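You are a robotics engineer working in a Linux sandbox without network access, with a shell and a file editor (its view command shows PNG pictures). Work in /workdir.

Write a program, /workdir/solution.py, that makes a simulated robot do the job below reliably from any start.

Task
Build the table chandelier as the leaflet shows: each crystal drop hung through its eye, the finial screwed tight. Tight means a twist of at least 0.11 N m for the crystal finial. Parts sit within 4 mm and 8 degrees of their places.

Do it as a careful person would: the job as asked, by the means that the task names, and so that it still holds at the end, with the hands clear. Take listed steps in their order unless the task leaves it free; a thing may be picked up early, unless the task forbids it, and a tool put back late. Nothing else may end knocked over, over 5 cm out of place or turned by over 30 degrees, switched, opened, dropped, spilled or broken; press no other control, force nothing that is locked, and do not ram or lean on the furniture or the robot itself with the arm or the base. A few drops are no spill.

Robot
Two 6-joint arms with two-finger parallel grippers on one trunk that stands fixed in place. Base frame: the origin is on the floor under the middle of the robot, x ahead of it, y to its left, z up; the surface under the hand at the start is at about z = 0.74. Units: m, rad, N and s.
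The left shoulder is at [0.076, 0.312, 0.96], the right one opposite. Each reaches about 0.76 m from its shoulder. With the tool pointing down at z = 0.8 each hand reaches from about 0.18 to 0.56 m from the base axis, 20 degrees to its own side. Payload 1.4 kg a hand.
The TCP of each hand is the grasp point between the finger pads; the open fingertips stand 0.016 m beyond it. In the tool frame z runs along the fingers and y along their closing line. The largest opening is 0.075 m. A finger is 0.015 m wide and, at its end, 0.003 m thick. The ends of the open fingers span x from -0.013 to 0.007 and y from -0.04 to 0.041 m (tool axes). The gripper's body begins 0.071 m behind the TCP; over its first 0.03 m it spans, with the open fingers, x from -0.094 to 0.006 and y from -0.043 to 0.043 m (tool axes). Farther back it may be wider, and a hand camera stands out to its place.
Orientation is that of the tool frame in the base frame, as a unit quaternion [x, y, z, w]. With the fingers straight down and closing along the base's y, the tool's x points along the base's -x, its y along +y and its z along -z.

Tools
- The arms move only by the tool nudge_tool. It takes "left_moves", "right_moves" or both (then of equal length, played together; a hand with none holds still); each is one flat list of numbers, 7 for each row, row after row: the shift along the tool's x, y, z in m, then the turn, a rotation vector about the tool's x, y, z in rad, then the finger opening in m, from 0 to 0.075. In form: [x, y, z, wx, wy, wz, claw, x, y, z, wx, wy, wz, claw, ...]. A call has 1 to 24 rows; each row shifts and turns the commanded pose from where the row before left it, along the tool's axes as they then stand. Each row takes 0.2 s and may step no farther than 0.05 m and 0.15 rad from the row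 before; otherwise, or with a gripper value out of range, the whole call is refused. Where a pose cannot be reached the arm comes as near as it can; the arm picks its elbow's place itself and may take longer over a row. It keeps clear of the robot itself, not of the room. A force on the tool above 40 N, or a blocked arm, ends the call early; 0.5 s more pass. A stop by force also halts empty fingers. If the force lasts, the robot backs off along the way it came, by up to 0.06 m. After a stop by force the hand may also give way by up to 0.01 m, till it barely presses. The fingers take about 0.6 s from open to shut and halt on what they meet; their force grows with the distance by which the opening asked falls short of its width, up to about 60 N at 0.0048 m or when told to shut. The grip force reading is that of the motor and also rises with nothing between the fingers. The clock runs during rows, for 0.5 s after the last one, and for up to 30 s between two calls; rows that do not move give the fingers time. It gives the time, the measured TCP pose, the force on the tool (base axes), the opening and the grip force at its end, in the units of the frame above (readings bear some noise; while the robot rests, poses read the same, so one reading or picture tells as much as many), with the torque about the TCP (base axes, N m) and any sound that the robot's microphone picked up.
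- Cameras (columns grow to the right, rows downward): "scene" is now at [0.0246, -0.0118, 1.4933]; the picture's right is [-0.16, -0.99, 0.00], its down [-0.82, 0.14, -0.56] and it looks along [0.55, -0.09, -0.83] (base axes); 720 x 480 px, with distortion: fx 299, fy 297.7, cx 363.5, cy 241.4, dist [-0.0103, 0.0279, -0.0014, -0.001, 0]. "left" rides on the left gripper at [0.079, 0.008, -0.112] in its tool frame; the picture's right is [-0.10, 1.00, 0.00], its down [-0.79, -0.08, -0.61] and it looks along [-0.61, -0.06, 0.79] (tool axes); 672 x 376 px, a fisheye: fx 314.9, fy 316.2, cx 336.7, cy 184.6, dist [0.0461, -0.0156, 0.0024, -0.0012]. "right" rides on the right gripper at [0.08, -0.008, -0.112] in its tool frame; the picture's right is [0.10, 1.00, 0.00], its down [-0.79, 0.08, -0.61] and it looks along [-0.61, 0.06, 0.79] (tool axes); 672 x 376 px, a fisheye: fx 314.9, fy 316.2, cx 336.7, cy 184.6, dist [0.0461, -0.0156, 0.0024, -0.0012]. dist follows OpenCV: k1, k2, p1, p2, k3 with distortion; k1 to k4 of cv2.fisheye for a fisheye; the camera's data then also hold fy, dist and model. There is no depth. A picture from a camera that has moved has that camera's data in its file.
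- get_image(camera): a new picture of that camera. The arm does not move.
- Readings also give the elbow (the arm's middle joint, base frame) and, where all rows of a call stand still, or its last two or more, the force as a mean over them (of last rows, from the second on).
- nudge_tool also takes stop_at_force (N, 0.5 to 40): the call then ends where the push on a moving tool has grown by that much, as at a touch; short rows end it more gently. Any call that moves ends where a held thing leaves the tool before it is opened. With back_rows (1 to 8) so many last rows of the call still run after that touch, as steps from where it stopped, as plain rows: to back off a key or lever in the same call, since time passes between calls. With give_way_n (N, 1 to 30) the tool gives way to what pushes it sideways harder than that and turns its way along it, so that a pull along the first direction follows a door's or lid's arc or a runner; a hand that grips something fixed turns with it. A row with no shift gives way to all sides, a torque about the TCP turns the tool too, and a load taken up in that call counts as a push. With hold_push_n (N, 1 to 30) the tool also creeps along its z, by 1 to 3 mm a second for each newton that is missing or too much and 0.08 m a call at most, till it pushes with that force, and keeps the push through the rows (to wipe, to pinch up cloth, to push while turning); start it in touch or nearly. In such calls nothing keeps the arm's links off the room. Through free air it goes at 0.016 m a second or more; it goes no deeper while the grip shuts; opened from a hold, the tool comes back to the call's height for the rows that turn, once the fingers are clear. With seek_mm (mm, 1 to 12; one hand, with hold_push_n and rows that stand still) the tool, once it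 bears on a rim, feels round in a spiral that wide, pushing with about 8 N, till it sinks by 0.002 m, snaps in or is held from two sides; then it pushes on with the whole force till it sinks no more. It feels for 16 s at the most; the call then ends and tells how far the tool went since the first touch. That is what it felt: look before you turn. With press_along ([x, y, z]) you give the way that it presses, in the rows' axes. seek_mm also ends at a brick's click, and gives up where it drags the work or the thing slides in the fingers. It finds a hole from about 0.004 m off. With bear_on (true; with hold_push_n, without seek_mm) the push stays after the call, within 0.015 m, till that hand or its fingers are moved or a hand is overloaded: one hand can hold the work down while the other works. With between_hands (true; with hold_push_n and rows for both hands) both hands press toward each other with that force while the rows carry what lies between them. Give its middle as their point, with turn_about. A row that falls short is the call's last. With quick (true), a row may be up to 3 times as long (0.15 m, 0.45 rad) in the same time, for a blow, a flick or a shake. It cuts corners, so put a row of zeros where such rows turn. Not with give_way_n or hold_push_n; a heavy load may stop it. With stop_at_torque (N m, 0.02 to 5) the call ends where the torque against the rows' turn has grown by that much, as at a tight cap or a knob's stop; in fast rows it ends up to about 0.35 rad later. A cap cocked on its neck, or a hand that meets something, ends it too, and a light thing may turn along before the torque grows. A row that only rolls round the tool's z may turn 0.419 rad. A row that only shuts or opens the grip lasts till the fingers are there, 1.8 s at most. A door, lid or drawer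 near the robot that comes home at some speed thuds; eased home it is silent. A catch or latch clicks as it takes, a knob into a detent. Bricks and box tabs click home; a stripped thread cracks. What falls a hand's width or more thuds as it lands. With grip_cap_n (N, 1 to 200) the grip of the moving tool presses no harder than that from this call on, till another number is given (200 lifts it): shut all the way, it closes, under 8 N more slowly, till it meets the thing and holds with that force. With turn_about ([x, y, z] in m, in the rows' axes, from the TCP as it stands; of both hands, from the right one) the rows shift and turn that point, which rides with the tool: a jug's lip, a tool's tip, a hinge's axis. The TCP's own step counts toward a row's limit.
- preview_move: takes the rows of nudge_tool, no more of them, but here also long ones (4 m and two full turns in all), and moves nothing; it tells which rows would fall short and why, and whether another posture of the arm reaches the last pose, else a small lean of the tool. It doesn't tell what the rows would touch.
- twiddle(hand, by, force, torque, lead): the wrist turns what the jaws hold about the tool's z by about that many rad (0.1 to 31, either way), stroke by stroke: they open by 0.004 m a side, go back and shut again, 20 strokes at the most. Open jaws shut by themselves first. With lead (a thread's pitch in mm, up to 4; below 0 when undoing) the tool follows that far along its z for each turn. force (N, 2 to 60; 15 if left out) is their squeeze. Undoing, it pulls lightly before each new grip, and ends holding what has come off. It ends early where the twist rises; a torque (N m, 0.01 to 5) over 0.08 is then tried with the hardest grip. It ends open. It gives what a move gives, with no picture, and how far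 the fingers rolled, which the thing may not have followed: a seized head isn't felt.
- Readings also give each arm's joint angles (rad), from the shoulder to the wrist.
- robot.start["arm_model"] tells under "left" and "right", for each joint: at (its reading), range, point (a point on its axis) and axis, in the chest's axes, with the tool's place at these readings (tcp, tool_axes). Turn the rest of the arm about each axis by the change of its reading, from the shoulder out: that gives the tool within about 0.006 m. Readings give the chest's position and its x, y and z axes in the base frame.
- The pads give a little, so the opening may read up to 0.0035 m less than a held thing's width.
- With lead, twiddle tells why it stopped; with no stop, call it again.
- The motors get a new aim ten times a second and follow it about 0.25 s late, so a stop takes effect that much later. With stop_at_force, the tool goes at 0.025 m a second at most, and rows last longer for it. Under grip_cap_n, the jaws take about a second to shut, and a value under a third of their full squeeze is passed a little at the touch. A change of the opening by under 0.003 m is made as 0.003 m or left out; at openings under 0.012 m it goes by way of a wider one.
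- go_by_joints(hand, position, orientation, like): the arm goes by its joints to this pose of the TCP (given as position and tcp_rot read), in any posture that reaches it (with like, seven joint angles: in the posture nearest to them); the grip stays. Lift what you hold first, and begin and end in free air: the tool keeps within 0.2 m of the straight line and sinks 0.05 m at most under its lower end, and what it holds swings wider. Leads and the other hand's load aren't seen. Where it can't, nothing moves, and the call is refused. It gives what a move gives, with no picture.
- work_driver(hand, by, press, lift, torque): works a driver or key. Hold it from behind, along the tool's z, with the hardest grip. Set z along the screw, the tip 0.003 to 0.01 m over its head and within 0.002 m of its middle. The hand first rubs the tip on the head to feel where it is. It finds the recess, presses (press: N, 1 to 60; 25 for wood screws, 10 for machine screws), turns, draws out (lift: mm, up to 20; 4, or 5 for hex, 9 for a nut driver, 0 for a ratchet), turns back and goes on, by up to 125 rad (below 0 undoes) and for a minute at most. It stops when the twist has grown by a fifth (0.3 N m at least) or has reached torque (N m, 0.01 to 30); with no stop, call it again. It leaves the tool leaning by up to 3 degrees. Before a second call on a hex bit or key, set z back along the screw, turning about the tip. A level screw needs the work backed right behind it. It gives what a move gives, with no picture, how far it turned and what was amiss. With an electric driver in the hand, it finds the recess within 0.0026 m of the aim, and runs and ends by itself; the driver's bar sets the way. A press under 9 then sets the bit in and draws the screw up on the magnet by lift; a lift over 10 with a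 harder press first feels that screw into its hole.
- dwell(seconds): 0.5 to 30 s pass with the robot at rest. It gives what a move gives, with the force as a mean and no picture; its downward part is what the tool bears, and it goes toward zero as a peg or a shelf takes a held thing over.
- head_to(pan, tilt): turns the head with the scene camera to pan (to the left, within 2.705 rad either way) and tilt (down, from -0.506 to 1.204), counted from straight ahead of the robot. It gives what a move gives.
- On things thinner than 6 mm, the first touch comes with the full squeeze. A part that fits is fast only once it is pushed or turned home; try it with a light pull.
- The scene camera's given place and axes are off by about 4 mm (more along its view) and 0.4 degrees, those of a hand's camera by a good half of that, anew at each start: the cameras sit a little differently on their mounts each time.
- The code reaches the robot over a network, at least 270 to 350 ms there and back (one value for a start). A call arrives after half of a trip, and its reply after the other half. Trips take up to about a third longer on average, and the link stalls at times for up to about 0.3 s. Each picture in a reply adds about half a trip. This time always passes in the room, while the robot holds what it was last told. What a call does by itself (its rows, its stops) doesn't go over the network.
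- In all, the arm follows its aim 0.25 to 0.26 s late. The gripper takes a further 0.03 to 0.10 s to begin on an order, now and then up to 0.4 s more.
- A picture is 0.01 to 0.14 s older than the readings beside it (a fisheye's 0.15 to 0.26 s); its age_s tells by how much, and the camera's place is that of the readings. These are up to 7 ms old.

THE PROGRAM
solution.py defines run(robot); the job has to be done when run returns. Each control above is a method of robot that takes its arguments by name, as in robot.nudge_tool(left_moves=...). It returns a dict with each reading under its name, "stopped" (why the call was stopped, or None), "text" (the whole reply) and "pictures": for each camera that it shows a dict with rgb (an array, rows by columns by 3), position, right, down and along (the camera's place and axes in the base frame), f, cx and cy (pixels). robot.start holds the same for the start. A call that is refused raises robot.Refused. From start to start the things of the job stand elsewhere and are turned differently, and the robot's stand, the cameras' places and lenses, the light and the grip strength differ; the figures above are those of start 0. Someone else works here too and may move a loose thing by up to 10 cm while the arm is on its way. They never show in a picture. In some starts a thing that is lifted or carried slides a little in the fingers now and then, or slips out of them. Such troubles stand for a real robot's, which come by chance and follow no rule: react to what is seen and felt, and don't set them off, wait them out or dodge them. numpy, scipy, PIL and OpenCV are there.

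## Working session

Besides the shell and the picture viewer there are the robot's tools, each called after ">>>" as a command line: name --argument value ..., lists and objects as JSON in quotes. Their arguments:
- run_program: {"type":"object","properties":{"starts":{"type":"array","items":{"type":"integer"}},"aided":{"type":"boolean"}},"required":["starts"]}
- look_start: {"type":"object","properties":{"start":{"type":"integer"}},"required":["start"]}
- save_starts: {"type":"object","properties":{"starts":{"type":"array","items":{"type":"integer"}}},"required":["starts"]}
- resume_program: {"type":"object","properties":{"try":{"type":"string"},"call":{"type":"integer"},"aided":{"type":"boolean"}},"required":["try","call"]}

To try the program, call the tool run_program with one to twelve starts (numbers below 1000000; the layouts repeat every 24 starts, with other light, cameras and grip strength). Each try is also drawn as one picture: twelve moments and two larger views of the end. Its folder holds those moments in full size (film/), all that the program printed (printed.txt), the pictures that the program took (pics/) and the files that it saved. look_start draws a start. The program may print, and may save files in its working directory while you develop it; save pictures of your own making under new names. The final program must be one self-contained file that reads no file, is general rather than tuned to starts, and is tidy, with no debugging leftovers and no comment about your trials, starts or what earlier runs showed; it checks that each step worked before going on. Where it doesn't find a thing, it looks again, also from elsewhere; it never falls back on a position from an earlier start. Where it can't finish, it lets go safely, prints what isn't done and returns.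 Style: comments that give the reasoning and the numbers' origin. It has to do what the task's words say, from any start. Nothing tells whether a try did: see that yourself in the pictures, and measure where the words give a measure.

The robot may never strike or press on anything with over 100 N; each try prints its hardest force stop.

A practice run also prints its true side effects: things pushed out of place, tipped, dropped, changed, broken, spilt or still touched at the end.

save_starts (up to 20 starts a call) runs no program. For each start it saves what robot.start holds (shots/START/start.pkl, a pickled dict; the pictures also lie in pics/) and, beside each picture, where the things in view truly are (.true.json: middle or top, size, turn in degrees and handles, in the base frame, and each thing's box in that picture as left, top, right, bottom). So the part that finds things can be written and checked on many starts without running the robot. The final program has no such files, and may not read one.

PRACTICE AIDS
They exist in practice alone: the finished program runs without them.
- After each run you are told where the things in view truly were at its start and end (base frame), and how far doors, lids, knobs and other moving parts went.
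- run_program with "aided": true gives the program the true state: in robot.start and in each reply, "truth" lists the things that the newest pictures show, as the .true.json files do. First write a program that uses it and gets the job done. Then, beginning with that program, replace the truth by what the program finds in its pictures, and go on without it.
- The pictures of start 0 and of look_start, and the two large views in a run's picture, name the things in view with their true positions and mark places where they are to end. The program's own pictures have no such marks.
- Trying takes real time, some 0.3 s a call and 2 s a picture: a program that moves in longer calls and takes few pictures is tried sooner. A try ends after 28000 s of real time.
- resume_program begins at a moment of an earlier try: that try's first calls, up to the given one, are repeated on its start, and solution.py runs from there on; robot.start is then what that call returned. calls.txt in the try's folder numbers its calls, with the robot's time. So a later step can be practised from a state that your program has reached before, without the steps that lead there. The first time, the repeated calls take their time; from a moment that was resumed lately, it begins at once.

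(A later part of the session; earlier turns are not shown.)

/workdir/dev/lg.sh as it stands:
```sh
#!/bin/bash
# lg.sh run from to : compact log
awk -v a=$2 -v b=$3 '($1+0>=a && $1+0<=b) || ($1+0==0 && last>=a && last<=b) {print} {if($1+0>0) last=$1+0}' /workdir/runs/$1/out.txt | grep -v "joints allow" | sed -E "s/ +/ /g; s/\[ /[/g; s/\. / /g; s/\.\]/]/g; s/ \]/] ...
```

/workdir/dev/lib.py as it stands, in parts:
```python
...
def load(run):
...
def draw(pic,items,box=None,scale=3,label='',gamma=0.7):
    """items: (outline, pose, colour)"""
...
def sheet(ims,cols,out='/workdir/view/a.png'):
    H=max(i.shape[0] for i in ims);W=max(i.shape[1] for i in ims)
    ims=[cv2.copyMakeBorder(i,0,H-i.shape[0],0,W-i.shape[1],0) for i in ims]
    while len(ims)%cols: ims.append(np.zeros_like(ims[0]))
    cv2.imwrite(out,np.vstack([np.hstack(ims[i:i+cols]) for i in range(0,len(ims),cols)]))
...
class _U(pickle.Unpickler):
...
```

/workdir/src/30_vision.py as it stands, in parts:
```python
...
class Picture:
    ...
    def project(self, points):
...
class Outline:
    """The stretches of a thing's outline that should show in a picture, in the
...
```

>>> run_program --starts '[72,73,74,75,70,55]'

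```text
start 72: the program ran to its end; ended at 4687 s after 1830 calls; force stops 0; side effects: none; picture: runs/033_start72/film.png
truly, at the start (base frame, m): chandelier foot middle [0.541, -0.086, 0.835], turned -37.0 degrees; large star middle [0.5, -0.308, 0.759], turned -45.0 degrees; crystal spacer middle [0.41, -0.398, 0.775], turned -90.0 degrees; small star middle [0.37, -0.29, 0.759], turned -45.0 degrees; clear crystal drop middle [0.568, 0.218, 0.804], turned -100.0 degrees; clear crystal drop middle [0.56, 0.175, 0.804], turned -100.0 degrees; clear crystal drop middle [0.553, 0.131, 0.804], turned -100.0 degrees; clear crystal drop middle [0.545, 0.088, 0.804], turned -100.0 degrees; pink crystal drop middle [0.494, 0.231, 0.796], turned -100.0 degrees; pink crystal drop middle [0.486, 0.188, 0.796], turned -100.0 degrees; pink crystal drop middle [0.479, 0.144, 0.796], turned -100.0 degrees; pink crystal drop middle [0.471, 0.101, 0.796], turned -100.0 degrees; purple crystal drop middle [0.42, 0.244, 0.788], turned -100.0 degrees; purple crystal drop middle [0.413, 0.2, 0.788], turned -100.0 degrees; purple crystal drop middle [0.405, 0.157, 0.788], turned -100.0 degrees; purple crystal drop middle [0.397, 0.114, 0.788], turned -100.0 degrees
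truly, at the end (base frame, m): chandelier foot middle [0.317, -0.023, 0.835], turned -48.0 degrees; large star middle [0.317, -0.023, 0.844], turned 46.0 degrees; crystal spacer middle [0.317, -0.023, 0.878], turned 150.0 degrees; small star middle [0.317, -0.023, 0.912], turned -48.0 degrees; clear crystal drop middle [0.264, -0.078, 0.816], turned 162.0 degrees; clear crystal drop middle [0.369, 0.032, 0.816], turned -153.0 degrees; clear crystal drop middle [0.263, 0.03, 0.816], turned -157.0 degrees; clear crystal drop middle [0.372, -0.075, 0.816], turned -133.0 degrees; pink crystal drop middle [0.371, -0.021, 0.824], turned -53.0 degrees; pink crystal drop middle [0.264, -0.024, 0.824], turned -85.0 degrees; pink crystal drop middle [0.317, 0.031, 0.824], turned 28.0 degrees; pink crystal drop middle [0.318, -0.077, 0.824], turned -145.0 degrees; purple crystal drop middle [0.344, 0.002, 0.9], turned 168.0 degrees; purple crystal drop middle [0.289, -0.049, 0.9], turned -178.0 degrees; purple crystal drop middle [0.291, 0.005, 0.9], turned -152.0 degrees; purple crystal drop middle [0.342, -0.051, 0.9], turned -141.0 degrees
Trouble with the large star: the right arm was stopped: stopped in row 12 (right hand): the held thing left th
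Trouble with the large star: injected slip
Trouble with the pink drop: injected slip
Trouble with the pink drop: the pink drop is nowhere to be seen
Trouble with the pink drop: the pink drop is nowhere to be seen
Trouble with the pink drop: the pink drop is nowhere to be seen
Trouble with the pink drop: the pink drop is nowhere to be seen
Trouble with the pink drop: the pink drop does not go down
Trouble with the pink drop: the pink drop does not go down
Trouble with the pink drop: the pink drop does not go down
Trouble with the pink drop: the pink drop does not go down
Trouble with the pink drop: the pink drop does not go down
END ok calls 1830 pics 565 t 4686.4 cpu 362

start 73: the program ran to its end; ended at 2084 s after 874 calls; force stops 0; side effects: none; picture: runs/033_start73/film.png
truly, at the start (base frame, m): chandelier foot middle [0.512, -0.128, 0.835], turned -90.0 degrees; large star middle [0.573, -0.344, 0.759], turned -41.0 degrees; crystal spacer middle [0.489, -0.44, 0.775], turned -86.0 degrees; small star middle [0.442, -0.334, 0.759], turned -41.0 degrees; clear crystal drop middle [0.623, 0.128, 0.804], turned -116.0 degrees; clear crystal drop middle [0.604, 0.088, 0.804], turned -116.0 degrees; clear crystal drop middle [0.585, 0.048, 0.804], turned -116.0 degrees; clear crystal drop middle [0.566, 0.009, 0.804], turned -116.0 degrees; pink crystal drop middle [0.556, 0.16, 0.796], turned -116.0 degrees; pink crystal drop middle [0.537, 0.121, 0.796], turned -116.0 degrees; pink crystal drop middle [0.517, 0.081, 0.796], turned -116.0 degrees; pink crystal drop middle [0.498, 0.041, 0.796], turned -116.0 degrees; purple crystal drop middle [0.488, 0.193, 0.788], turned -116.0 degrees; purple crystal drop middle [0.469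, 0.153, 0.788], turned -116.0 degrees; purple crystal drop middle [0.45, 0.114, 0.788], turned -116.0 degrees; purple crystal drop middle [0.431, 0.074, 0.788], turned -116.0 degrees
truly, at the end (base frame, m): chandelier foot middle [0.37, -0.058, 0.835], turned -123.0 degrees; large star middle [0.37, -0.057, 0.844], turned -32.0 degrees; crystal spacer middle [0.369, -0.058, 0.878], turned -32.0 degrees; small star middle [0.37, -0.058, 0.912], turned -29.0 degrees; clear crystal drop middle [0.434, -0.098, 0.816], turned 166.0 degrees; clear crystal drop middle [0.33, -0.121, 0.816], turned -113.0 degrees; clear crystal drop middle [0.41, 0.007, 0.816], turned -151.0 degrees; clear crystal drop middle [0.306, -0.017, 0.816], turned -123.0 degrees; pink crystal drop middle [0.382, -0.11, 0.824], turned -152.0 degrees; pink crystal drop middle [0.422, -0.045, 0.824], turned 148.0 degrees; pink crystal drop middle [0.318, -0.07, 0.824], turned -111.0 degrees; pink crystal drop middle [0.358, -0.005, 0.824], turned -161.0 degrees; purple crystal drop middle [0.352, -0.09, 0.9], turned 165.0 degrees; purple crystal drop middle [0.387, -0.024, 0.9], turned 179.0 degrees; purple crystal drop middle [0.402, -0.075, 0.9], turned -141.0 degrees; purple crystal drop middle [0.337, -0.039, 0.9], turned -128.0 degrees
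Trouble with the large star: injected slip
Trouble with the clear drop: injected slip
Trouble with the finial: injected slip
The chandelier is built.
END ok calls 874 pics 200 t 2083.4 cpu 104

start 74: the program ran to its end; ended at 406 s after 173 calls; force stops 0; side effects: none; picture: runs/033_start74/film.png
truly, at the start (base frame, m): chandelier foot middle [0.533, -0.116, 0.835], turned 40.0 degrees; large star middle [0.515, -0.337, 0.759], turned -41.0 degrees; crystal spacer middle [0.431, -0.433, 0.775], turned -86.0 degrees; small star middle [0.385, -0.328, 0.759], turned -41.0 degrees; clear crystal drop middle [0.539, 0.154, 0.804], turned -113.0 degrees; clear crystal drop middle [0.522, 0.113, 0.804], turned -113.0 degrees; clear crystal drop middle [0.505, 0.073, 0.804], turned -113.0 degrees; clear crystal drop middle [0.488, 0.032, 0.804], turned -113.0 degrees; pink crystal drop middle [0.47, 0.183, 0.796], turned -113.0 degrees; pink crystal drop middle [0.453, 0.143, 0.796], turned -113.0 degrees; pink crystal drop middle [0.436, 0.102, 0.796], turned -113.0 degrees; pink crystal drop middle [0.419, 0.061, 0.796], turned -113.0 degrees; purple crystal drop middle [0.401, 0.212, 0.788], turned -113.0 degrees; purple crystal drop middle [0.384, 0.172, 0.788], turned -113.0 degrees; purple crystal drop middle [0.367, 0.131, 0.788], turned -113.0 degrees; purple crystal drop middle [0.35, 0.091, 0.788], turned -113.0 degrees
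truly, at the end (base frame, m): chandelier foot middle [0.319, -0.058, 0.835], turned 53.0 degrees; large star middle [0.389, -0.13, 0.756], turned 74.0 degrees; crystal spacer middle [0.431, -0.433, 0.775], turned -86.0 degrees; small star middle [0.385, -0.328, 0.759], turned -41.0 degrees; clear crystal drop middle [0.539, 0.154, 0.804], turned -113.0 degrees; clear crystal drop middle [0.522, 0.113, 0.804], turned -113.0 degrees; clear crystal drop middle [0.505, 0.073, 0.804], turned -113.0 degrees; clear crystal drop middle [0.488, 0.032, 0.804], turned -113.0 degrees; pink crystal drop middle [0.47, 0.183, 0.796], turned -113.0 degrees; pink crystal drop middle [0.453, 0.143, 0.796], turned -113.0 degrees; pink crystal drop middle [0.436, 0.102, 0.796], turned -113.0 degrees; pink crystal drop middle [0.419, 0.061, 0.796], turned -113.0 degrees; purple crystal drop middle [0.401, 0.212, 0.788], turned -113.0 degrees; purple crystal drop middle [0.384, 0.172, 0.788], turned -113.0 degrees; purple crystal drop middle [0.367, 0.131, 0.788], turned -113.0 degrees; purple crystal drop middle [0.35, 0.091, 0.788], turned -113.0 degrees
Trouble with the large star: injected slip
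Trouble with the large star: the right hand finds no place to look from
Trouble with the large star: the right hand finds no place to look from
Trouble with the large star: the right hand finds no place to look from
Trouble with the large star: the right hand finds no place to look from
Trouble with the large star: the right hand finds no place to look from
Trouble with the large star: the right hand finds no place to look from
Trouble with the large star: the right hand finds no place to look from
Gave up: the large star could not be put in place
Not done: the large star is not in place; the small star is not in place; the spacer is not in place; the fini
END ok calls 173 pics 55 t 405.5 cpu 84

start 75: the program ran to its end; ended at 2997 s after 1273 calls; force stops 0; side effects: none; picture: runs/033_start75/film.png
truly, at the start (base frame, m): chandelier foot middle [0.522, -0.048, 0.835], turned -104.0 degrees; large star middle [0.508, -0.308, 0.759], turned -47.0 degrees; crystal spacer middle [0.415, -0.394, 0.775], turned -92.0 degrees; small star middle [0.379, -0.285, 0.759], turned -47.0 degrees; clear crystal drop middle [0.571, 0.21, 0.804], turned -116.0 degrees; clear crystal drop middle [0.552, 0.171, 0.804], turned -116.0 degrees; clear crystal drop middle [0.532, 0.131, 0.804], turned -116.0 degrees; clear crystal drop middle [0.513, 0.092, 0.804], turned -116.0 degrees; pink crystal drop middle [0.504, 0.243, 0.796], turned -116.0 degrees; pink crystal drop middle [0.485, 0.204, 0.796], turned -116.0 degrees; pink crystal drop middle [0.465, 0.164, 0.796], turned -116.0 degrees; pink crystal drop middle [0.446, 0.125, 0.796], turned -116.0 degrees; purple crystal drop middle [0.437, 0.276, 0.788], turned -116.0 degrees; purple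 crystal drop middle [0.417, 0.237, 0.788], turned -116.0 degrees; purple crystal drop middle [0.398, 0.198, 0.788], turned -116.0 degrees; purple crystal drop middle [0.378, 0.158, 0.788], turned -116.0 degrees
truly, at the end (base frame, m): chandelier foot middle [0.318, -0.034, 0.835], turned -125.0 degrees; large star middle [0.319, -0.034, 0.844], turned 54.0 degrees; crystal spacer middle [0.415, -0.394, 0.775], turned -92.0 degrees; small star middle [0.379, -0.285, 0.759], turned -47.0 degrees; clear crystal drop middle [0.571, 0.21, 0.804], turned -116.0 degrees; clear crystal drop middle [0.552, 0.171, 0.804], turned -116.0 degrees; clear crystal drop middle [0.532, 0.131, 0.804], turned -116.0 degrees; clear crystal drop middle [0.513, 0.092, 0.804], turned -116.0 degrees; pink crystal drop middle [0.327, -0.088, 0.824], turned -171.0 degrees; pink crystal drop middle [0.266, -0.042, 0.824], turned -175.0 degrees; pink crystal drop middle [0.465, 0.164, 0.796], turned -116.0 degrees; pink crystal drop middle [0.31, 0.018, 0.824], turned -167.0 degrees; purple crystal drop middle [0.437, 0.277, 0.788], turned -116.0 degrees; purple crystal drop middle [0.417, 0.237, 0.788], turned -116.0 degrees; purple crystal drop middle [0.398, 0.198, 0.788], turned -116.0 degrees; purple crystal drop middle [0.378, 0.158, 0.788], turned -116.0 degrees
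Trouble with the pink drop: the pink drop is not where it was believed to be
Trouble with the pink drop: the pink drop is not where it was believed to be
Trouble with the pink drop: the pink drop is not where it was believed to be
Trouble with the pink drop: the pink drop is nowhere to be seen
Trouble with the pink drop: the pink drop is nowhere to be seen
Trouble with the pink drop: the pink drop is nowhere to be seen
Trouble with the pink drop: the pink drop is nowhere to be seen
Trouble with the pink drop: the pink drop is nowhere to be seen
Trouble with the pink drop: the pink drop is nowhere to be seen
Gave up: the pink drop could not be put in place
Not done: the small star is not in place; the spacer is not in place; the finial is not in place; the purple d
END ok calls 1273 pics 571 t 2996.8 cpu 318

start 70: the program ran to its end; ended at 1892 s after 764 calls; force stops 0; side effects: none; picture: runs/033_start70/film.png
truly, at the start (base frame, m): chandelier foot middle [0.5, -0.046, 0.835], turned -53.0 degrees; large star middle [0.514, -0.297, 0.759], turned -49.0 degrees; crystal spacer middle [0.418, -0.381, 0.775], turned -94.0 degrees; small star middle [0.385, -0.27, 0.759], turned -49.0 degrees; clear crystal drop middle [0.478, 0.231, 0.804], turned -87.0 degrees; clear crystal drop middle [0.48, 0.187, 0.804], turned -87.0 degrees; clear crystal drop middle [0.483, 0.143, 0.804], turned -87.0 degrees; clear crystal drop middle [0.485, 0.099, 0.804], turned -87.0 degrees; pink crystal drop middle [0.403, 0.227, 0.796], turned -87.0 degrees; pink crystal drop middle [0.406, 0.183, 0.796], turned -87.0 degrees; pink crystal drop middle [0.408, 0.139, 0.796], turned -87.0 degrees; pink crystal drop middle [0.41, 0.096, 0.796], turned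 -87.0 degrees; purple crystal drop middle [0.329, 0.224, 0.788], turned -87.0 degrees; purple crystal drop middle [0.331, 0.18, 0.788], turned -87.0 degrees; purple crystal drop middle [0.333, 0.136, 0.788], turned -87.0 degrees; purple crystal drop middle [0.335, 0.092, 0.788], turned -87.0 degrees
truly, at the end (base frame, m): chandelier foot middle [0.319, -0.061, 0.835], turned -46.0 degrees; large star middle [0.319, -0.06, 0.844], turned 44.0 degrees; crystal spacer middle [0.319, -0.06, 0.878], turned -45.0 degrees; small star middle [0.319, -0.061, 0.912], turned -46.0 degrees; clear crystal drop middle [0.372, -0.116, 0.816], turned -133.0 degrees; clear crystal drop middle [0.265, -0.113, 0.816], turned -180.0 degrees; clear crystal drop middle [0.373, -0.008, 0.816], turned -137.0 degrees; clear crystal drop middle [0.267, -0.006, 0.816], turned -128.0 degrees; pink crystal drop middle [0.373, -0.062, 0.824], turned -86.0 degrees; pink crystal drop middle [0.266, -0.06, 0.824], turned -78.0 degrees; pink crystal drop middle [0.32, -0.007, 0.824], turned -147.0 degrees; pink crystal drop middle [0.318, -0.114, 0.824], turned -149.0 degrees; purple crystal drop middle [0.292, -0.088, 0.9], turned -177.0 degrees; purple crystal drop middle [0.345, -0.089, 0.9], turned -127.0 degrees; purple crystal drop middle [0.346, -0.035, 0.9], turned -140.0 degrees; purple crystal drop middle [0.293, -0.034, 0.9], turned -114.0 degrees
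The chandelier is built.
END ok calls 764 pics 165 t 1891.8 cpu 86

start 55: the program ran to its end; ended at 1937 s after 792 calls; force stops 0; side effects: none; picture: runs/033_start55/film.png
truly, at the start (base frame, m): chandelier foot middle [0.613, 0.051, 0.835], turned -85.0 degrees; large star middle [0.587, -0.205, 0.759], turned -49.0 degrees; crystal spacer middle [0.492, -0.289, 0.775], turned -94.0 degrees; small star middle [0.459, -0.179, 0.759], turned -49.0 degrees; clear crystal drop middle [0.546, 0.362, 0.804], turned -86.0 degrees; clear crystal drop middle [0.549, 0.318, 0.804], turned -86.0 degrees; clear crystal drop middle [0.552, 0.274, 0.804], turned -86.0 degrees; clear crystal drop middle [0.556, 0.23, 0.804], turned -86.0 degrees; pink crystal drop middle [0.472, 0.357, 0.796], turned -86.0 degrees; pink crystal drop middle [0.475, 0.313, 0.796], turned -86.0 degrees; pink crystal drop middle [0.478, 0.269, 0.796], turned -86.0 degrees; pink crystal drop middle [0.481, 0.225, 0.796], turned -86.0 degrees; purple crystal drop middle [0.397, 0.352, 0.788], turned -86.0 degrees; purple crystal drop middle [0.4, 0.308, 0.788], turned -86.0 degrees; purple crystal drop middle [0.403, 0.264, 0.788], turned -86.0 degrees; purple crystal drop middle [0.406, 0.22, 0.788], turned -86.0 degrees
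truly, at the end (base frame, m): chandelier foot middle [0.416, -0.041, 0.835], turned -118.0 degrees; large star middle [0.416, -0.041, 0.844], turned -26.0 degrees; crystal spacer middle [0.417, -0.041, 0.878], turned -67.0 degrees; small star middle [0.417, -0.041, 0.912], turned -26.0 degrees; clear crystal drop middle [0.485, -0.075, 0.816], turned -146.0 degrees; clear crystal drop middle [0.382, -0.109, 0.816], turned -107.0 degrees; clear crystal drop middle [0.45, 0.027, 0.816], turned -124.0 degrees; clear crystal drop middle [0.349, -0.007, 0.816], turned -126.0 degrees; pink crystal drop middle [0.433, -0.092, 0.824], turned -87.0 degrees; pink crystal drop middle [0.468, -0.023, 0.824], turned -176.0 degrees; pink crystal drop middle [0.366, -0.058, 0.824], turned -94.0 degrees; pink crystal drop middle [0.4, 0.009, 0.824], turned -132.0 degrees; purple crystal drop middle [0.4, -0.074, 0.9], turned -177.0 degrees; purple crystal drop middle [0.434, -0.006, 0.9], turned -165.0 degrees; purple crystal drop middle [0.451, -0.057, 0.9], turned -125.0 degrees; purple crystal drop middle [0.383, -0.024, 0.9], turned -116.0 degrees
The chandelier is built.
END ok calls 792 pics 169 t 1937.3 cpu 82
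```

```bash
cd /workdir && grep -E "FAULT|Trouble|STUDY|joint fit|DONE|plan|SURVEY" runs/033_start72/out.txt | sed -E "s/ +/ /g; s/\[ /[/g" | cut -c1-150 | awk '/joint fit/{j=j" | "$5" "$6$7" "$8" "$9; next} {if(j) print "      fits" substr(j,1,130); j=""; print}' | awk '!/STUDY.*False/ || (n++%6==0)' | grep -v "^      fits" | head -100
```

```text
 6 11.9 SURVEY 0.24400000000000008 [('foot', [535.0, -92.0, 740.0], 0), ('large star', [495.0, -314.0, 750.0], 45), ('small star', [365.0, -296.0, 750
 26 68.5 STUDY finial [334.3 -435.1 758. ] True [334.1 -432.1 763.3] tilt 81 dir -152 share 0.79
Trouble with the large star: the right arm was stopped: stopped in row 12 (right hand): the held thing left the tool; the commanded pose is now the me
 61 142.2 SURVEY 0.24400000000000008 [('foot', [479.0, -80.0, 740.0], -1), ('large star', [494.0, -314.0, 750.0], 44), ('small star', [364.0, -294.0, 
 107 250.7 plan large star [-45. 35.] cpu 30
 122 288.5 FAULT drop large star at [361.5 -230.6 807.9]
Trouble with the large star: injected slip
 131 305.6 SURVEY 0.24400000000000008 [('foot', [315.0, -29.0, 740.0], 60), ('large star', [356.0, -233.0, 750.0], -30), ('small star', [364.0, -294.0
 138 323.9 STUDY large star [355.9 -233. 750. ] True [358.2 -228.9 754. ] tilt 14 dir 103 share 0.62
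 138 323.9 plan large star [87. 22.] cpu 39
 175 416.4 DONE large star
 197 473.5 plan pink drop [-30. 20.] cpu 56
 221 526.8 DONE pink drop
 221 526.8 plan pink drop [-20. 20.] cpu 58
 234 557.1 FAULT drop pink drop at [323.1 31.5 927.6]
Trouble with the pink drop: injected slip
 243 574.2 SURVEY 0.24400000000000008 [('foot', [314.0, -28.0, 740.0], 58), ('large star', [314.0, -28.0, 833.0], 58), ('small star', [365.0, -295.0, 
 249 589.8 STUDY pink drop [312.2 123.3 758. ] False [398.2 87.3 740. ] tilt 0 dir 0 share 0.21
 286 682.1 STUDY pink drop [398.2 177.3 740. ] False [398.2 87.3 740. ] tilt 0 dir 0 share 0.26
 325 786.4 STUDY pink drop [578.2 87.3 740. ] False [398.2 87.3 740. ] tilt 0 dir 0 share 0.26
 367 895.2 STUDY pink drop [308.2 267.3 740. ] False [398.2 87.3 740. ] tilt 0 dir 0 share 0.00
Trouble with the pink drop: the pink drop is nowhere to be seen
 391 949.4 SURVEY 0.24400000000000008 [('foot', [314.0, -28.0, 740.0], 58), ('large star', [314.0, -28.0, 834.0], 58), ('small star', [365.0, -295.0, 
 409 994.3 STUDY pink drop [398.2 87.3 740. ] False [398.2 87.3 740. ] tilt 0 dir 0 share 0.04
 448 1095.8 STUDY pink drop [488.2 -2.7 740. ] False [398.2 87.3 740. ] tilt 0 dir 0 share 0.07
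 488 1200.9 STUDY pink drop [308.2 -92.7 740. ] False [398.2 87.3 740. ] tilt 0 dir 0 share 0.07
 527 1295.7 STUDY pink drop [578.2 -92.7 740. ] False [398.2 87.3 740. ] tilt 0 dir 0 share 0.07
Trouble with the pink drop: the pink drop is nowhere to be seen
 539 1322.4 SURVEY 0.24400000000000008 [('foot', [314.0, -28.0, 741.0], 58), ('large star', [314.0, -28.0, 834.0], 58), ('small star', [365.0, -295.0,
 569 1398.1 STUDY pink drop [308.2 87.3 740. ] False [398.2 87.3 740. ] tilt 0 dir 0 share 0.17
 608 1500.0 STUDY pink drop [488.2 177.3 740. ] False [398.2 87.3 740. ] tilt 0 dir 0 share 0.17
 650 1609.5 STUDY pink drop [578.2 -2.7 740. ] False [398.2 87.3 740. ] tilt 0 dir 0 share 0.17
Trouble with the pink drop: the pink drop is nowhere to be seen
 687 1695.1 SURVEY 0.24400000000000008 [('foot', [314.0, -28.0, 741.0], 58), ('large star', [314.0, -28.0, 834.0], 58), ('small star', [365.0, -295.0,
 693 1710.5 STUDY pink drop [312.2 123.3 758. ] False [398.2 87.3 740. ] tilt 0 dir 0 share 0.25
 730 1801.9 STUDY pink drop [398.2 177.3 740. ] False [398.2 87.3 740. ] tilt 0 dir 0 share 0.14
 769 1906.7 STUDY pink drop [578.2 87.3 740. ] False [398.2 87.3 740. ] tilt 0 dir 0 share 0.14
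 811 2014.9 STUDY pink drop [308.2 267.3 740. ] False [398.2 87.3 740. ] tilt 0 dir 0 share 0.14
Trouble with the pink drop: the pink drop is nowhere to be seen
 835 2068.7 SURVEY 0.24400000000000008 [('foot', [314.0, -28.0, 741.0], 58), ('large star', [314.0, -28.0, 834.0], 58), ('small star', [365.0, -295.0,
 853 2114.0 STUDY pink drop [398.2 87.3 740. ] False [398.2 87.3 740. ] tilt 0 dir 0 share 0.21
 865 2144.9 STUDY pink drop [308.2 87.3 740. ] True [315.6 126.3 748. ] tilt 86 dir 91 share 0.74
 865 2144.9 plan pink drop [91. -26.] cpu 225
 907 2247.7 DONE pink drop
 907 2247.7 plan pink drop [-20. 20.] cpu 232
 934 2309.7 DONE pink drop
 934 2309.7 plan pink drop [-10. 10.] cpu 235
Trouble with the pink drop: the pink drop does not go down
Trouble with the pink drop: the pink drop does not go down
Trouble with the pink drop: the pink drop does not go down
Trouble with the pink drop: the pink drop does not go down
Trouble with the pink drop: the pink drop does not go down
Trouble with the pink drop: the pink drop does not go down
Trouble with the pink drop: the pink drop does not go down
1195 3078.5 DONE pink drop
1195 3078.5 plan clear drop [-20. 30.] cpu 281
1219 3134.3 DONE clear drop
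1219 3134.3 plan clear drop [-20. 20.] cpu 283
1243 3189.4 DONE clear drop
1243 3189.4 plan clear drop [-10. 20.] cpu 284
1271 3252.9 DONE clear drop
1271 3252.9 plan clear drop [-10. 20.] cpu 286
1301 3321.3 DONE clear drop
1303 3332.5 plan spacer [-20. 20.] cpu 288
1315 3357.9 FAULT drop spacer at [434.4 -235.5 893.9]
Trouble with the spacer: injected slip
1323 3372.8 SURVEY 0.24400000000000008 [('foot', [314.0, -29.0, 741.0], 61), ('large star', [314.0, -29.0, 834.0], 61), ('small star', [365.0, -294.0,
1330 3389.3 STUDY spacer [434. -181. 758.] True [437.9 -191.9 753.8] tilt 91 dir 88 share 0.83
1330 3389.3 plan spacer False cpu 302
1330 3389.3 plan spacer [88. 4.] cpu 305
1359 3475.1 STUDY spacer [424.3 -360.4 764.8] True [423.9 -361.6 764.5] tilt 92 dir 88 share 0.82
1359 3475.1 plan spacer [88. -37.] cpu 320
1388 3556.8 STUDY spacer [431. -360.4 775. ] True [432.7 -361. 773.6] tilt 0 dir 0 share 0.82
1388 3556.8 plan spacer [-0. 20.] cpu 334
1424 3653.9 DONE spacer
1424 3653.9 plan small star [15. 20.] cpu 338
1448 3706.5 DONE small star
1457 3732.1 plan purple drop [-30. 20.] cpu 342
1480 3780.2 DONE purple drop
1480 3780.2 plan purple drop [-20. 20.] cpu 343
1503 3829.2 DONE purple drop
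1503 3829.2 plan purple drop [-20. 20.] cpu 345
1527 3881.3 DONE purple drop
1527 3881.3 plan purple drop [-10. 20.] cpu 346
1550 3932.0 DONE purple drop
1552 3941.3 plan finial [28. 46.] cpu 349
1577 4001.0 STUDY finial [433.5 -341.5 774.7] True [433.4 -342.1 774.7] tilt 0 dir 0 share 0.89
1577 4001.0 plan finial [-10. 15.] cpu 352
1826 4675.6 DONE finial
```

View /workdir/runs/033_start72/film.png

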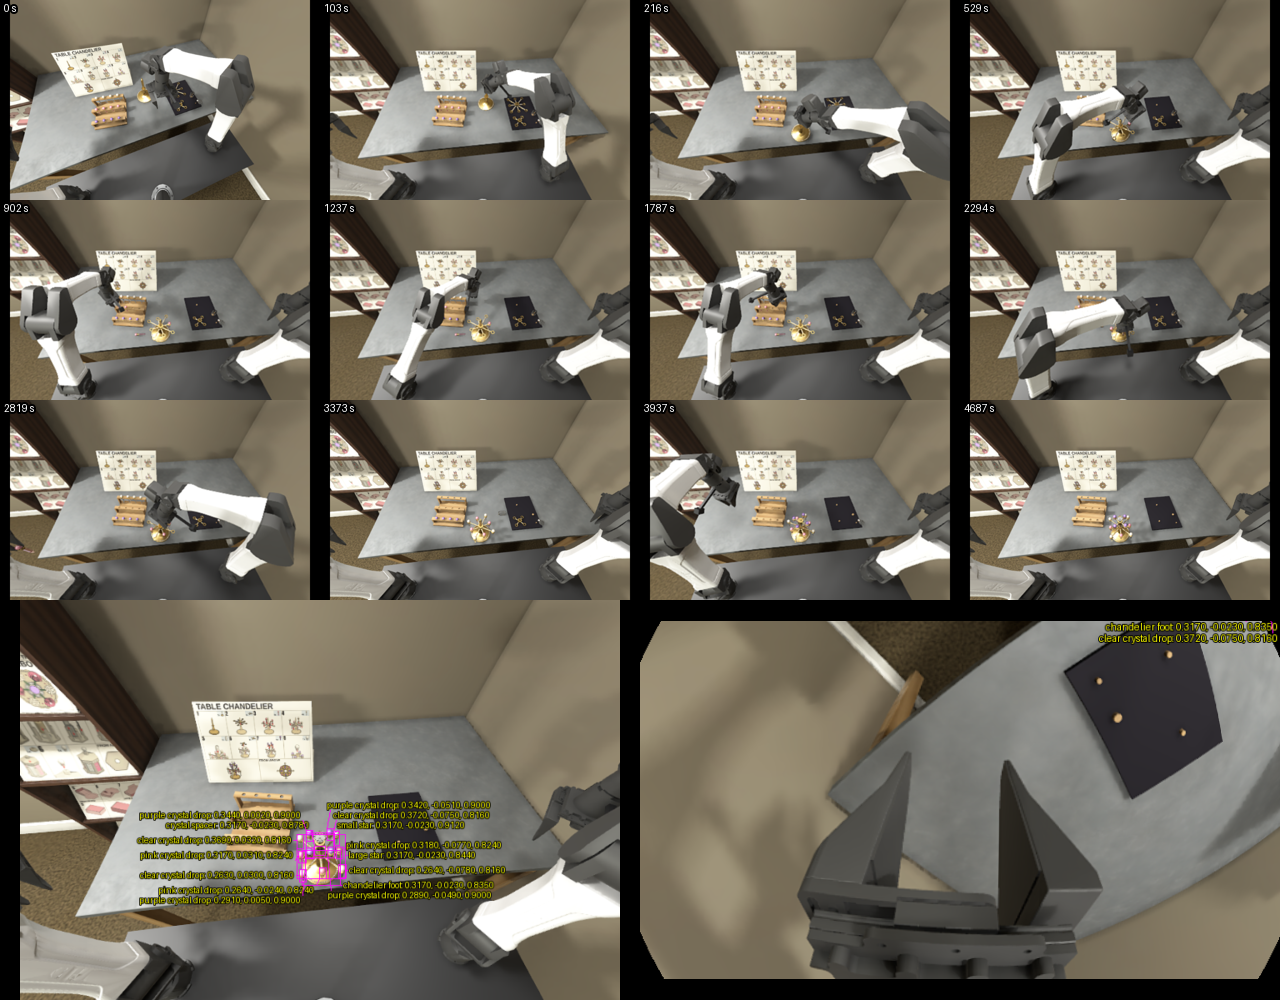

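```bash
cd /workdir && W=170 dev/lg.sh 033_start72 244 249; cat > dev/s6.py <<'E'
from lib import *
def load_study(f):
    raw,parts,place,(ok,T)=_U(open(f,'rb')).load(); pics=[]
    for d in raw:
        p=Picture(dict(f=d['focal'][0],fy=d['focal'][1],cx=d['centre'][0],cy=d['centre'][1],dist=d['dist'],model='fisheye',rgb=d['rgb']),d['camera']); p.clear=d['clear']; pics.append(p)
    return pics,parts,place,ok,T
from lib import _U
if __name__=='__main__':
    ims=[]
    for n in sys.argv[2:]:
        pics,parts,place,ok,T=load_study(f'/workdir/runs/{sys.argv[1]}/study_{n}.pkl')
        for p in pics:
            c=p.project(place).astype(int); x0,y0=np.clip(c-[110,80],0,[452,216])
            ims.append(draw(p,[(Outline(p,parts,T),T,(0,255,0) if ok else (0,0,255))],box=(x0,y0,x0+220,y0+160),scale=2,label=n))
    sheet(ims,3)
E
cd dev; python s6.py 033_start72 249 865; cd ..;  W=170 dev/lg.sh 033_start72 944 1000 | cut -c1-150
```

```text
 244 581.0 mv l 17 at [280 109 861] [10 15] err [-0.4 -0.4 0.2] [-0.1 0.1 0] w 0.00 tw -0.00
 245 581.0 see 245_left rack 0.88 173/484 sd [1.1 1.3 1.1] d [0 -0.1 0.3] [0.1 0 -0.1]
 246 586.0 mv l 9 at [296 130 837] [-50 15] err [-1 0.6 -0.7] [0.5 0 0.5] w 0.00 tw 0.05
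 247 586.0 see 247_left rack 0.85 501/604 sd [1 1.1 1.1] d [0.9 1.3 0.8] [0 -0.1 0.2]
 248 589.8 mv l 5 at [301 138 837] [-80 15] err [-1.3 1.2 -0.5] [0.2 0.3 -0.1] w 0.00 tw 0.02
 249 589.8 see 249_left rack 0.86 355/684 sd [1 1.1 1] d [0 0.7 -0.1] [0 0 0.1]
 249 589.8 joint fit 0.15 [312.1 118.6 750.5] tilt 0
 249 589.8 joint fit 0.21 [312.1 118.7 750.6] tilt 84
 249 589.8 STUDY pink drop [312.2 123.3 758] False [398.2 87.3 740] tilt 0 dir 0 share 0.21
 249 589.8 truth []
 944 2333.7 mv l 13 at [487 230 871] [-10 10] err [-0.7 0.4 -1.9] [0.1 0.3 0.1] w 0.15 tw 0.02
 945 2337.1 mv l 10 at [487 230 901] [-10 10] err [-0.4 -0.3 0.1] [0 -0.2 0] w 0.15 tw 0.01
 946 2337.1 see 946_left see_load 0.62 32/77 sd [1 0.5 1] d [0.1 -0.2 0.1] [-1.4 -2.6 -0.1]
 947 2343.4 mv l 19 at [365 -15 937] [-42 7] err [0 -0.4 1.1] [-0.2 0 0] w 0.15 tw -0.01
 948 2343.4 see 948_left foot 0.96 53/61 sd [1.1 1 0.8] d [-1 0.1 -0.1] [0.1 0 -0.1]
 948 2343.4 see 948_left large star 0.92 143/203 sd [0.5 0.6 0.6] d [-0.3 -0.1 0.4] [-0.1 0.1 0.1]
 949 2346.0 mv l 2 at [366 -15 921] [-42 6] err [-0.3 1 -1.8] [0.3 0.2 -0] w 0.15 tw 0.01
 950 2347.9 mv l 2 at [366 -15 921] [-42 6] err [-0.5 0.8 -1.4] [0.2 0 0.3] w 0.15 tw 0.03
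 951 2347.9 see 951_left foot 0.99 72/79 sd [0.7 0.7 0.5] d [0.5 0.3 -0.2] [0 0 0]
 951 2347.9 see 951_left large star 0.90 150/211 sd [0.5 0.5 0.5] d [0.2 0.2 0.2] [0 0 0.1]
 951 2347.9 see 951_left see_load 0.60 37/85 sd [0.8 0.8 1] d [-0.2 -0.3 0.2] [-1.2 -0.2 0]
 951 2347.9 see 951_left <genexpr> 0.58 35/84 sd [0.8 0.8 3.3] d [-0.2 0.2 0.3] [-1.5 -1.1 -0]
 951 2347.9 see 951_left <genexpr> 0.72 38/78 sd [0.8 0.8 3.3] d [-0.2 0.3 0.3] [-0.2 1.2 -0.1]
 951 2347.9 see 951_left <genexpr> 0.59 41/93 sd [0.8 0.8 3.3] d [0.6 -0.3 0.2] [0.9 1.4 0.1]
 952 2351.2 mv l 4 at [366 -16 917] [-42 1] err [0.2 -0.8 0.2] [-0.1 0.1 0] w 0.15 tw -0.03
 953 2353.1 mv l 2 at [367 -16 917] [-43 1] err [-0.3 0.2 -0.4] [0.1 0.1 0.4] w 0.15 tw 0.04
 954 2357.2 mv l 13 at [366 -16 901] [-42 1] err [-1.1 1.5 -1.4] [0.2 0.4 -0.1] w 0.15 tw -0.01
 955 2361.3 mv l 13 at [367 -17 860] [-42 1] err [-3.2 6.3 2.2] [1.4 0.9 0.2] w 0.15 tw -0.00
Trouble with the pink drop: the pink drop does not go down
 955 2361.3 WITHDRAW left pink drop 0.0166
 957 2364.9 mv l 5 at [364 -11 872] [-42 0] err [-0.3 0.8 -2.1] [0.4 0.4 0.1] w 0.15 tw -0.00
 958 2369.0 mv l 13 at [365 -12 908] [-42 6] err [-0.3 0.7 -0.8] [0.2 0.2 -0] w 0.15 tw -0.03
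 959 2372.5 mv l 10 at [364 -10 937] [-42 12] err [-0.3 0.5 -1] [0.3 0.3 0] w 0.15 tw -0.01
 959 2372.5 WITHDRAW right None 0.0389
 961 2377.9 mv l 13 at [427 309 972] [-1 6] err [0.5 0 -0.7] [0 0.1 0] w 0.15 tw -0.00
 962 2381.9 mv l 12 at [220 530 1000] [45 -0] err [0 0.5 0.3] [0 -0.1 0.1] w 0.15 tw -0.01
 963 2386.8 mv r 12 at [357 -338 960] [25 14] err [-0.4 -0.5 -0.4] [0.1 0.2 -0.1] w 0.00 tw 0.01
 964 2391.5 mv r 12 at [310 -98 930] [92 30] err [-0.2 -0.5 0.5] [0.1 0 -0.3] w 0.00 tw -0.00
 965 2391.5 see 965_right foot 0.82 64/87 sd [1.3 1.1 0.9] d [0.4 -0.7 -0.2] [-0.1 0 -0.1]
 965 2391.5 see 965_right large star 0.41 52/128 sd [0.6 0.7 0.6] d [-0.7 -0.5 -0.6] [-0.4 -0.1 -6.1]
 965 2391.5 see 965_right foot 0.86 66/86 sd [3.1 3.1 0.7] d [-0.1 -0.3 -0] [0 0.1 0.4]
 965 2391.5 see 965_right large star 0.49 58/119 sd [0.6 1 0.6] d [-0.6 -0.5 -0.4] [-0.3 -0.3 -6.9]
 967 2400.8 mv r 16 at [257 9 930] [-28 30] err [0.6 0.1 -0] [-0.2 0 -0.3] w 0.00 tw -0.03
 968 2400.8 see 968_right foot 0.96 69/81 sd [1.1 1.4 0.9] d [-0.6 1.8 0.4] [0.3 0 3.7]
 968 2400.8 see 968_right large star 0.97 126/130 sd [0.6 0.6 0.5] d [0.3 0.1 -0.3] [0.2 -0.1 -0.2]
 969 2407.7 mv r 13 at [277 -59 953] [47 15] err [-1.7 1.2 1.4] [0 -0.3 0.1] w 0.00 tw -0.01
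 970 2407.7 see 970_right foot 0.82 32/49 sd [1.1 1.2 0.9] d [0.8 -1 0.1] [0 0 0]
 970 2407.7 see 970_right large star 0.77 86/123 sd [0.6 0.6 0.7] d [0.1 -0.5 0.3] [0.1 0 -0.2]
 971 2412.4 mv r 11 at [360 -319 976] [1 8] err [-0.8 -1.1 -0.8] [-0.4 0.3 -0.1] w 0.00 tw 0.05
 972 2416.1 mv r 11 at [220 -530 1000] [-45 0] err [-1.4 -1.9 0.6] [-0.3 0.7 -0.3] w 0.00 tw -0.01
 973 2420.8 mv l 12 at [372 281 970] [2 15] err [-0.1 -0.2 -0.4] [-0.3 0.3 -0.2] w 0.15 tw 0.02
 974 2424.7 mv l 12 at [237 19 949] [-37 30] err [-0.1 0.3 0.8] [0 0.1 -0.1] w 0.15 tw 0.01
 975 2424.7 see 975_left foot 0.84 42/77 sd [2.2 2.4 1.1] d [0.8 -0.4 0.2] [0 -0.1 -0.6]
 975 2424.7 see 975_left large star 0.94 108/116 sd [0.8 0.8 0.8] d [0.1 0.1 0.4] [0 0 0.7]
 976 2431.2 mv l 12 at [342 58 949] [-112 30] err [-0.8 0.5 -1.2] [0.7 0.2 0.3] w 0.16 tw 0.08
 977 2431.2 see 977_left foot 0.89 39/73 sd [1.4 1.2 0.9] d [0.9 1 -0.3] [0.1 -0.1 0.2]
 977 2431.2 see 977_left large star 0.79 82/104 sd [0.6 0.7 0.7] d [-0.1 -0.2 -0.1] [-0.1 0 -0.1]
 978 2436.4 mv l 9 at [266 21 984] [-52 15] err [0.8 0.8 -0.2] [-0.1 0.2 0.1] w 0.16 tw -0.00
 979 2436.4 see 979_left foot 0.90 43/71 sd [1.2 1.2 0.9] d [-0.3 0.8 -0.4] [0.1 0.1 0]
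 979 2436.4 see 979_left large star 0.95 109/120 sd [0.6 0.6 0.7] d [-0.6 0.3 0.2] [0 0.1 0.2]
 980 2441.2 mv l 11 at [340 -8 1024] [-83 19] err [-1.7 0.4 -0.3] [0.2 0.4 -0] w 0.16 tw -0.01
 981 2444.9 mv l 10 at [368 -21 937] [-98 1] err [0.7 0 1.7] [-0.1 -0.2 0] w 0.16 tw 0.02
 982 2444.9 see 982_left foot 0.82 59/72 sd [1.1 1.1 0.8] d [0.2 1.5 -0.1] [0.1 0 -0.5]
 982 2444.9 see 982_left large star 0.54 67/137 sd [0.5 0.5 0.7] d [-1.4 0.3 0.5] [0.1 0.1 -0.1]
 983 2447.4 mv l 2 at [369 -22 921] [-98 0] err [0.1 0.1 -0.7] [0.2 0.1 0] w 0.16 tw 0.01
 984 2447.4 see 984_left foot 0.73 63/86 sd [0.6 0.6 0.6] d [0.3 0.5 0.1] [0 -0.1 -0.1]
 984 2447.4 see 984_left large star 0.50 63/157 sd [0.4 0.4 0.5] d [-0.5 0.2 0.1] [0 0.1 0]
 984 2447.4 see 984_left see_load 0.77 40/74 sd [0.5 1 1] d [0.1 0.2 0.2] [0.1 0.1 0]
 985 2450.2 mv l 2 at [369 -22 917] [-98 0] err [-0.3 0.6 -1.4] [0.1 0.1 -0.1] w 0.16 tw -0.00
 986 2452.1 mv l 2 at [369 -22 916] [-99 0] err [-0.6 0.2 -0.5] [0 0.2 0.1] w 0.16 tw 0.00
 987 2454.1 mv l 2 at [369 -22 918] [-99 0] err [-0.6 -0.5 0.1] [-0.1 0.1 -0.1] w 0.16 tw -0.05
 988 2456.0 mv l 2 at [369 -22 918] [-99 0] err [-0.5 -0.4 -0.1] [-0.1 0.2 -0] w 0.16 tw 0.02
 989 2457.9 mv l 2 at [369 -22 918] [-99 0] err [0.5 -0.1 0.5] [0 -0.1 0] w 0.16 tw 0.03
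 990 2459.8 mv l 2 at [369 -22 919] [-98 0] err [0.6 -0.4 -0] [-0.1 -0.1 -0.4] w 0.16 tw -0.02
 991 2464.3 mv l 15 at [368 -21 901] [-98 1] err [-0.6 3.3 2.3] [0.7 0 -0.3] w 0.16 tw -0.03
 992 2469.2 mv l 16 at [367 -17 860] [-93 1] err [0 5.8 2.8] [1.1 0.2 -0] w 0.16 tw -0.03
Trouble with the pink drop: the pink drop does not go down
 992 2469.2 WITHDRAW left pink drop 0.0166
 994 2472.8 mv l 5 at [371 -12 873] [-93 0] err [-0.1 0.6 -0.8] [0.1 0.4 0.1] w 0.15 tw -0.03
 995 2478.1 mv l 18 at [371 -12 937] [-93 0] err [0.1 -0.6 1.5] [0 0 -0] w 0.15 tw -0.01
 995 2478.1 WITHDRAW right None 0.0389
 997 2483.8 mv l 14 at [431 322 980] [-27 1] err [0.3 0.3 -0.3] [0.2 -0.1 -0.2] w 0.15 tw 0.01
 998 2488.5 mv l 13 at [220 530 1000] [45 -0] err [-0.5 0.2 -0.2] [0 0.2 0] w 0.15 tw 0.02
 999 2493.5 mv r 12 at [356 -339 960] [25 14] err [0.1 0.3 0.6] [0.2 -0.2 0.1] w 0.00 tw -0.01
1000 2498.2 mv r 12 at [310 -98 930] [92 30] err [0.1 -0.7 -0.1] [0.1 0.1 -0.1] w 0.00 tw -0.00
```

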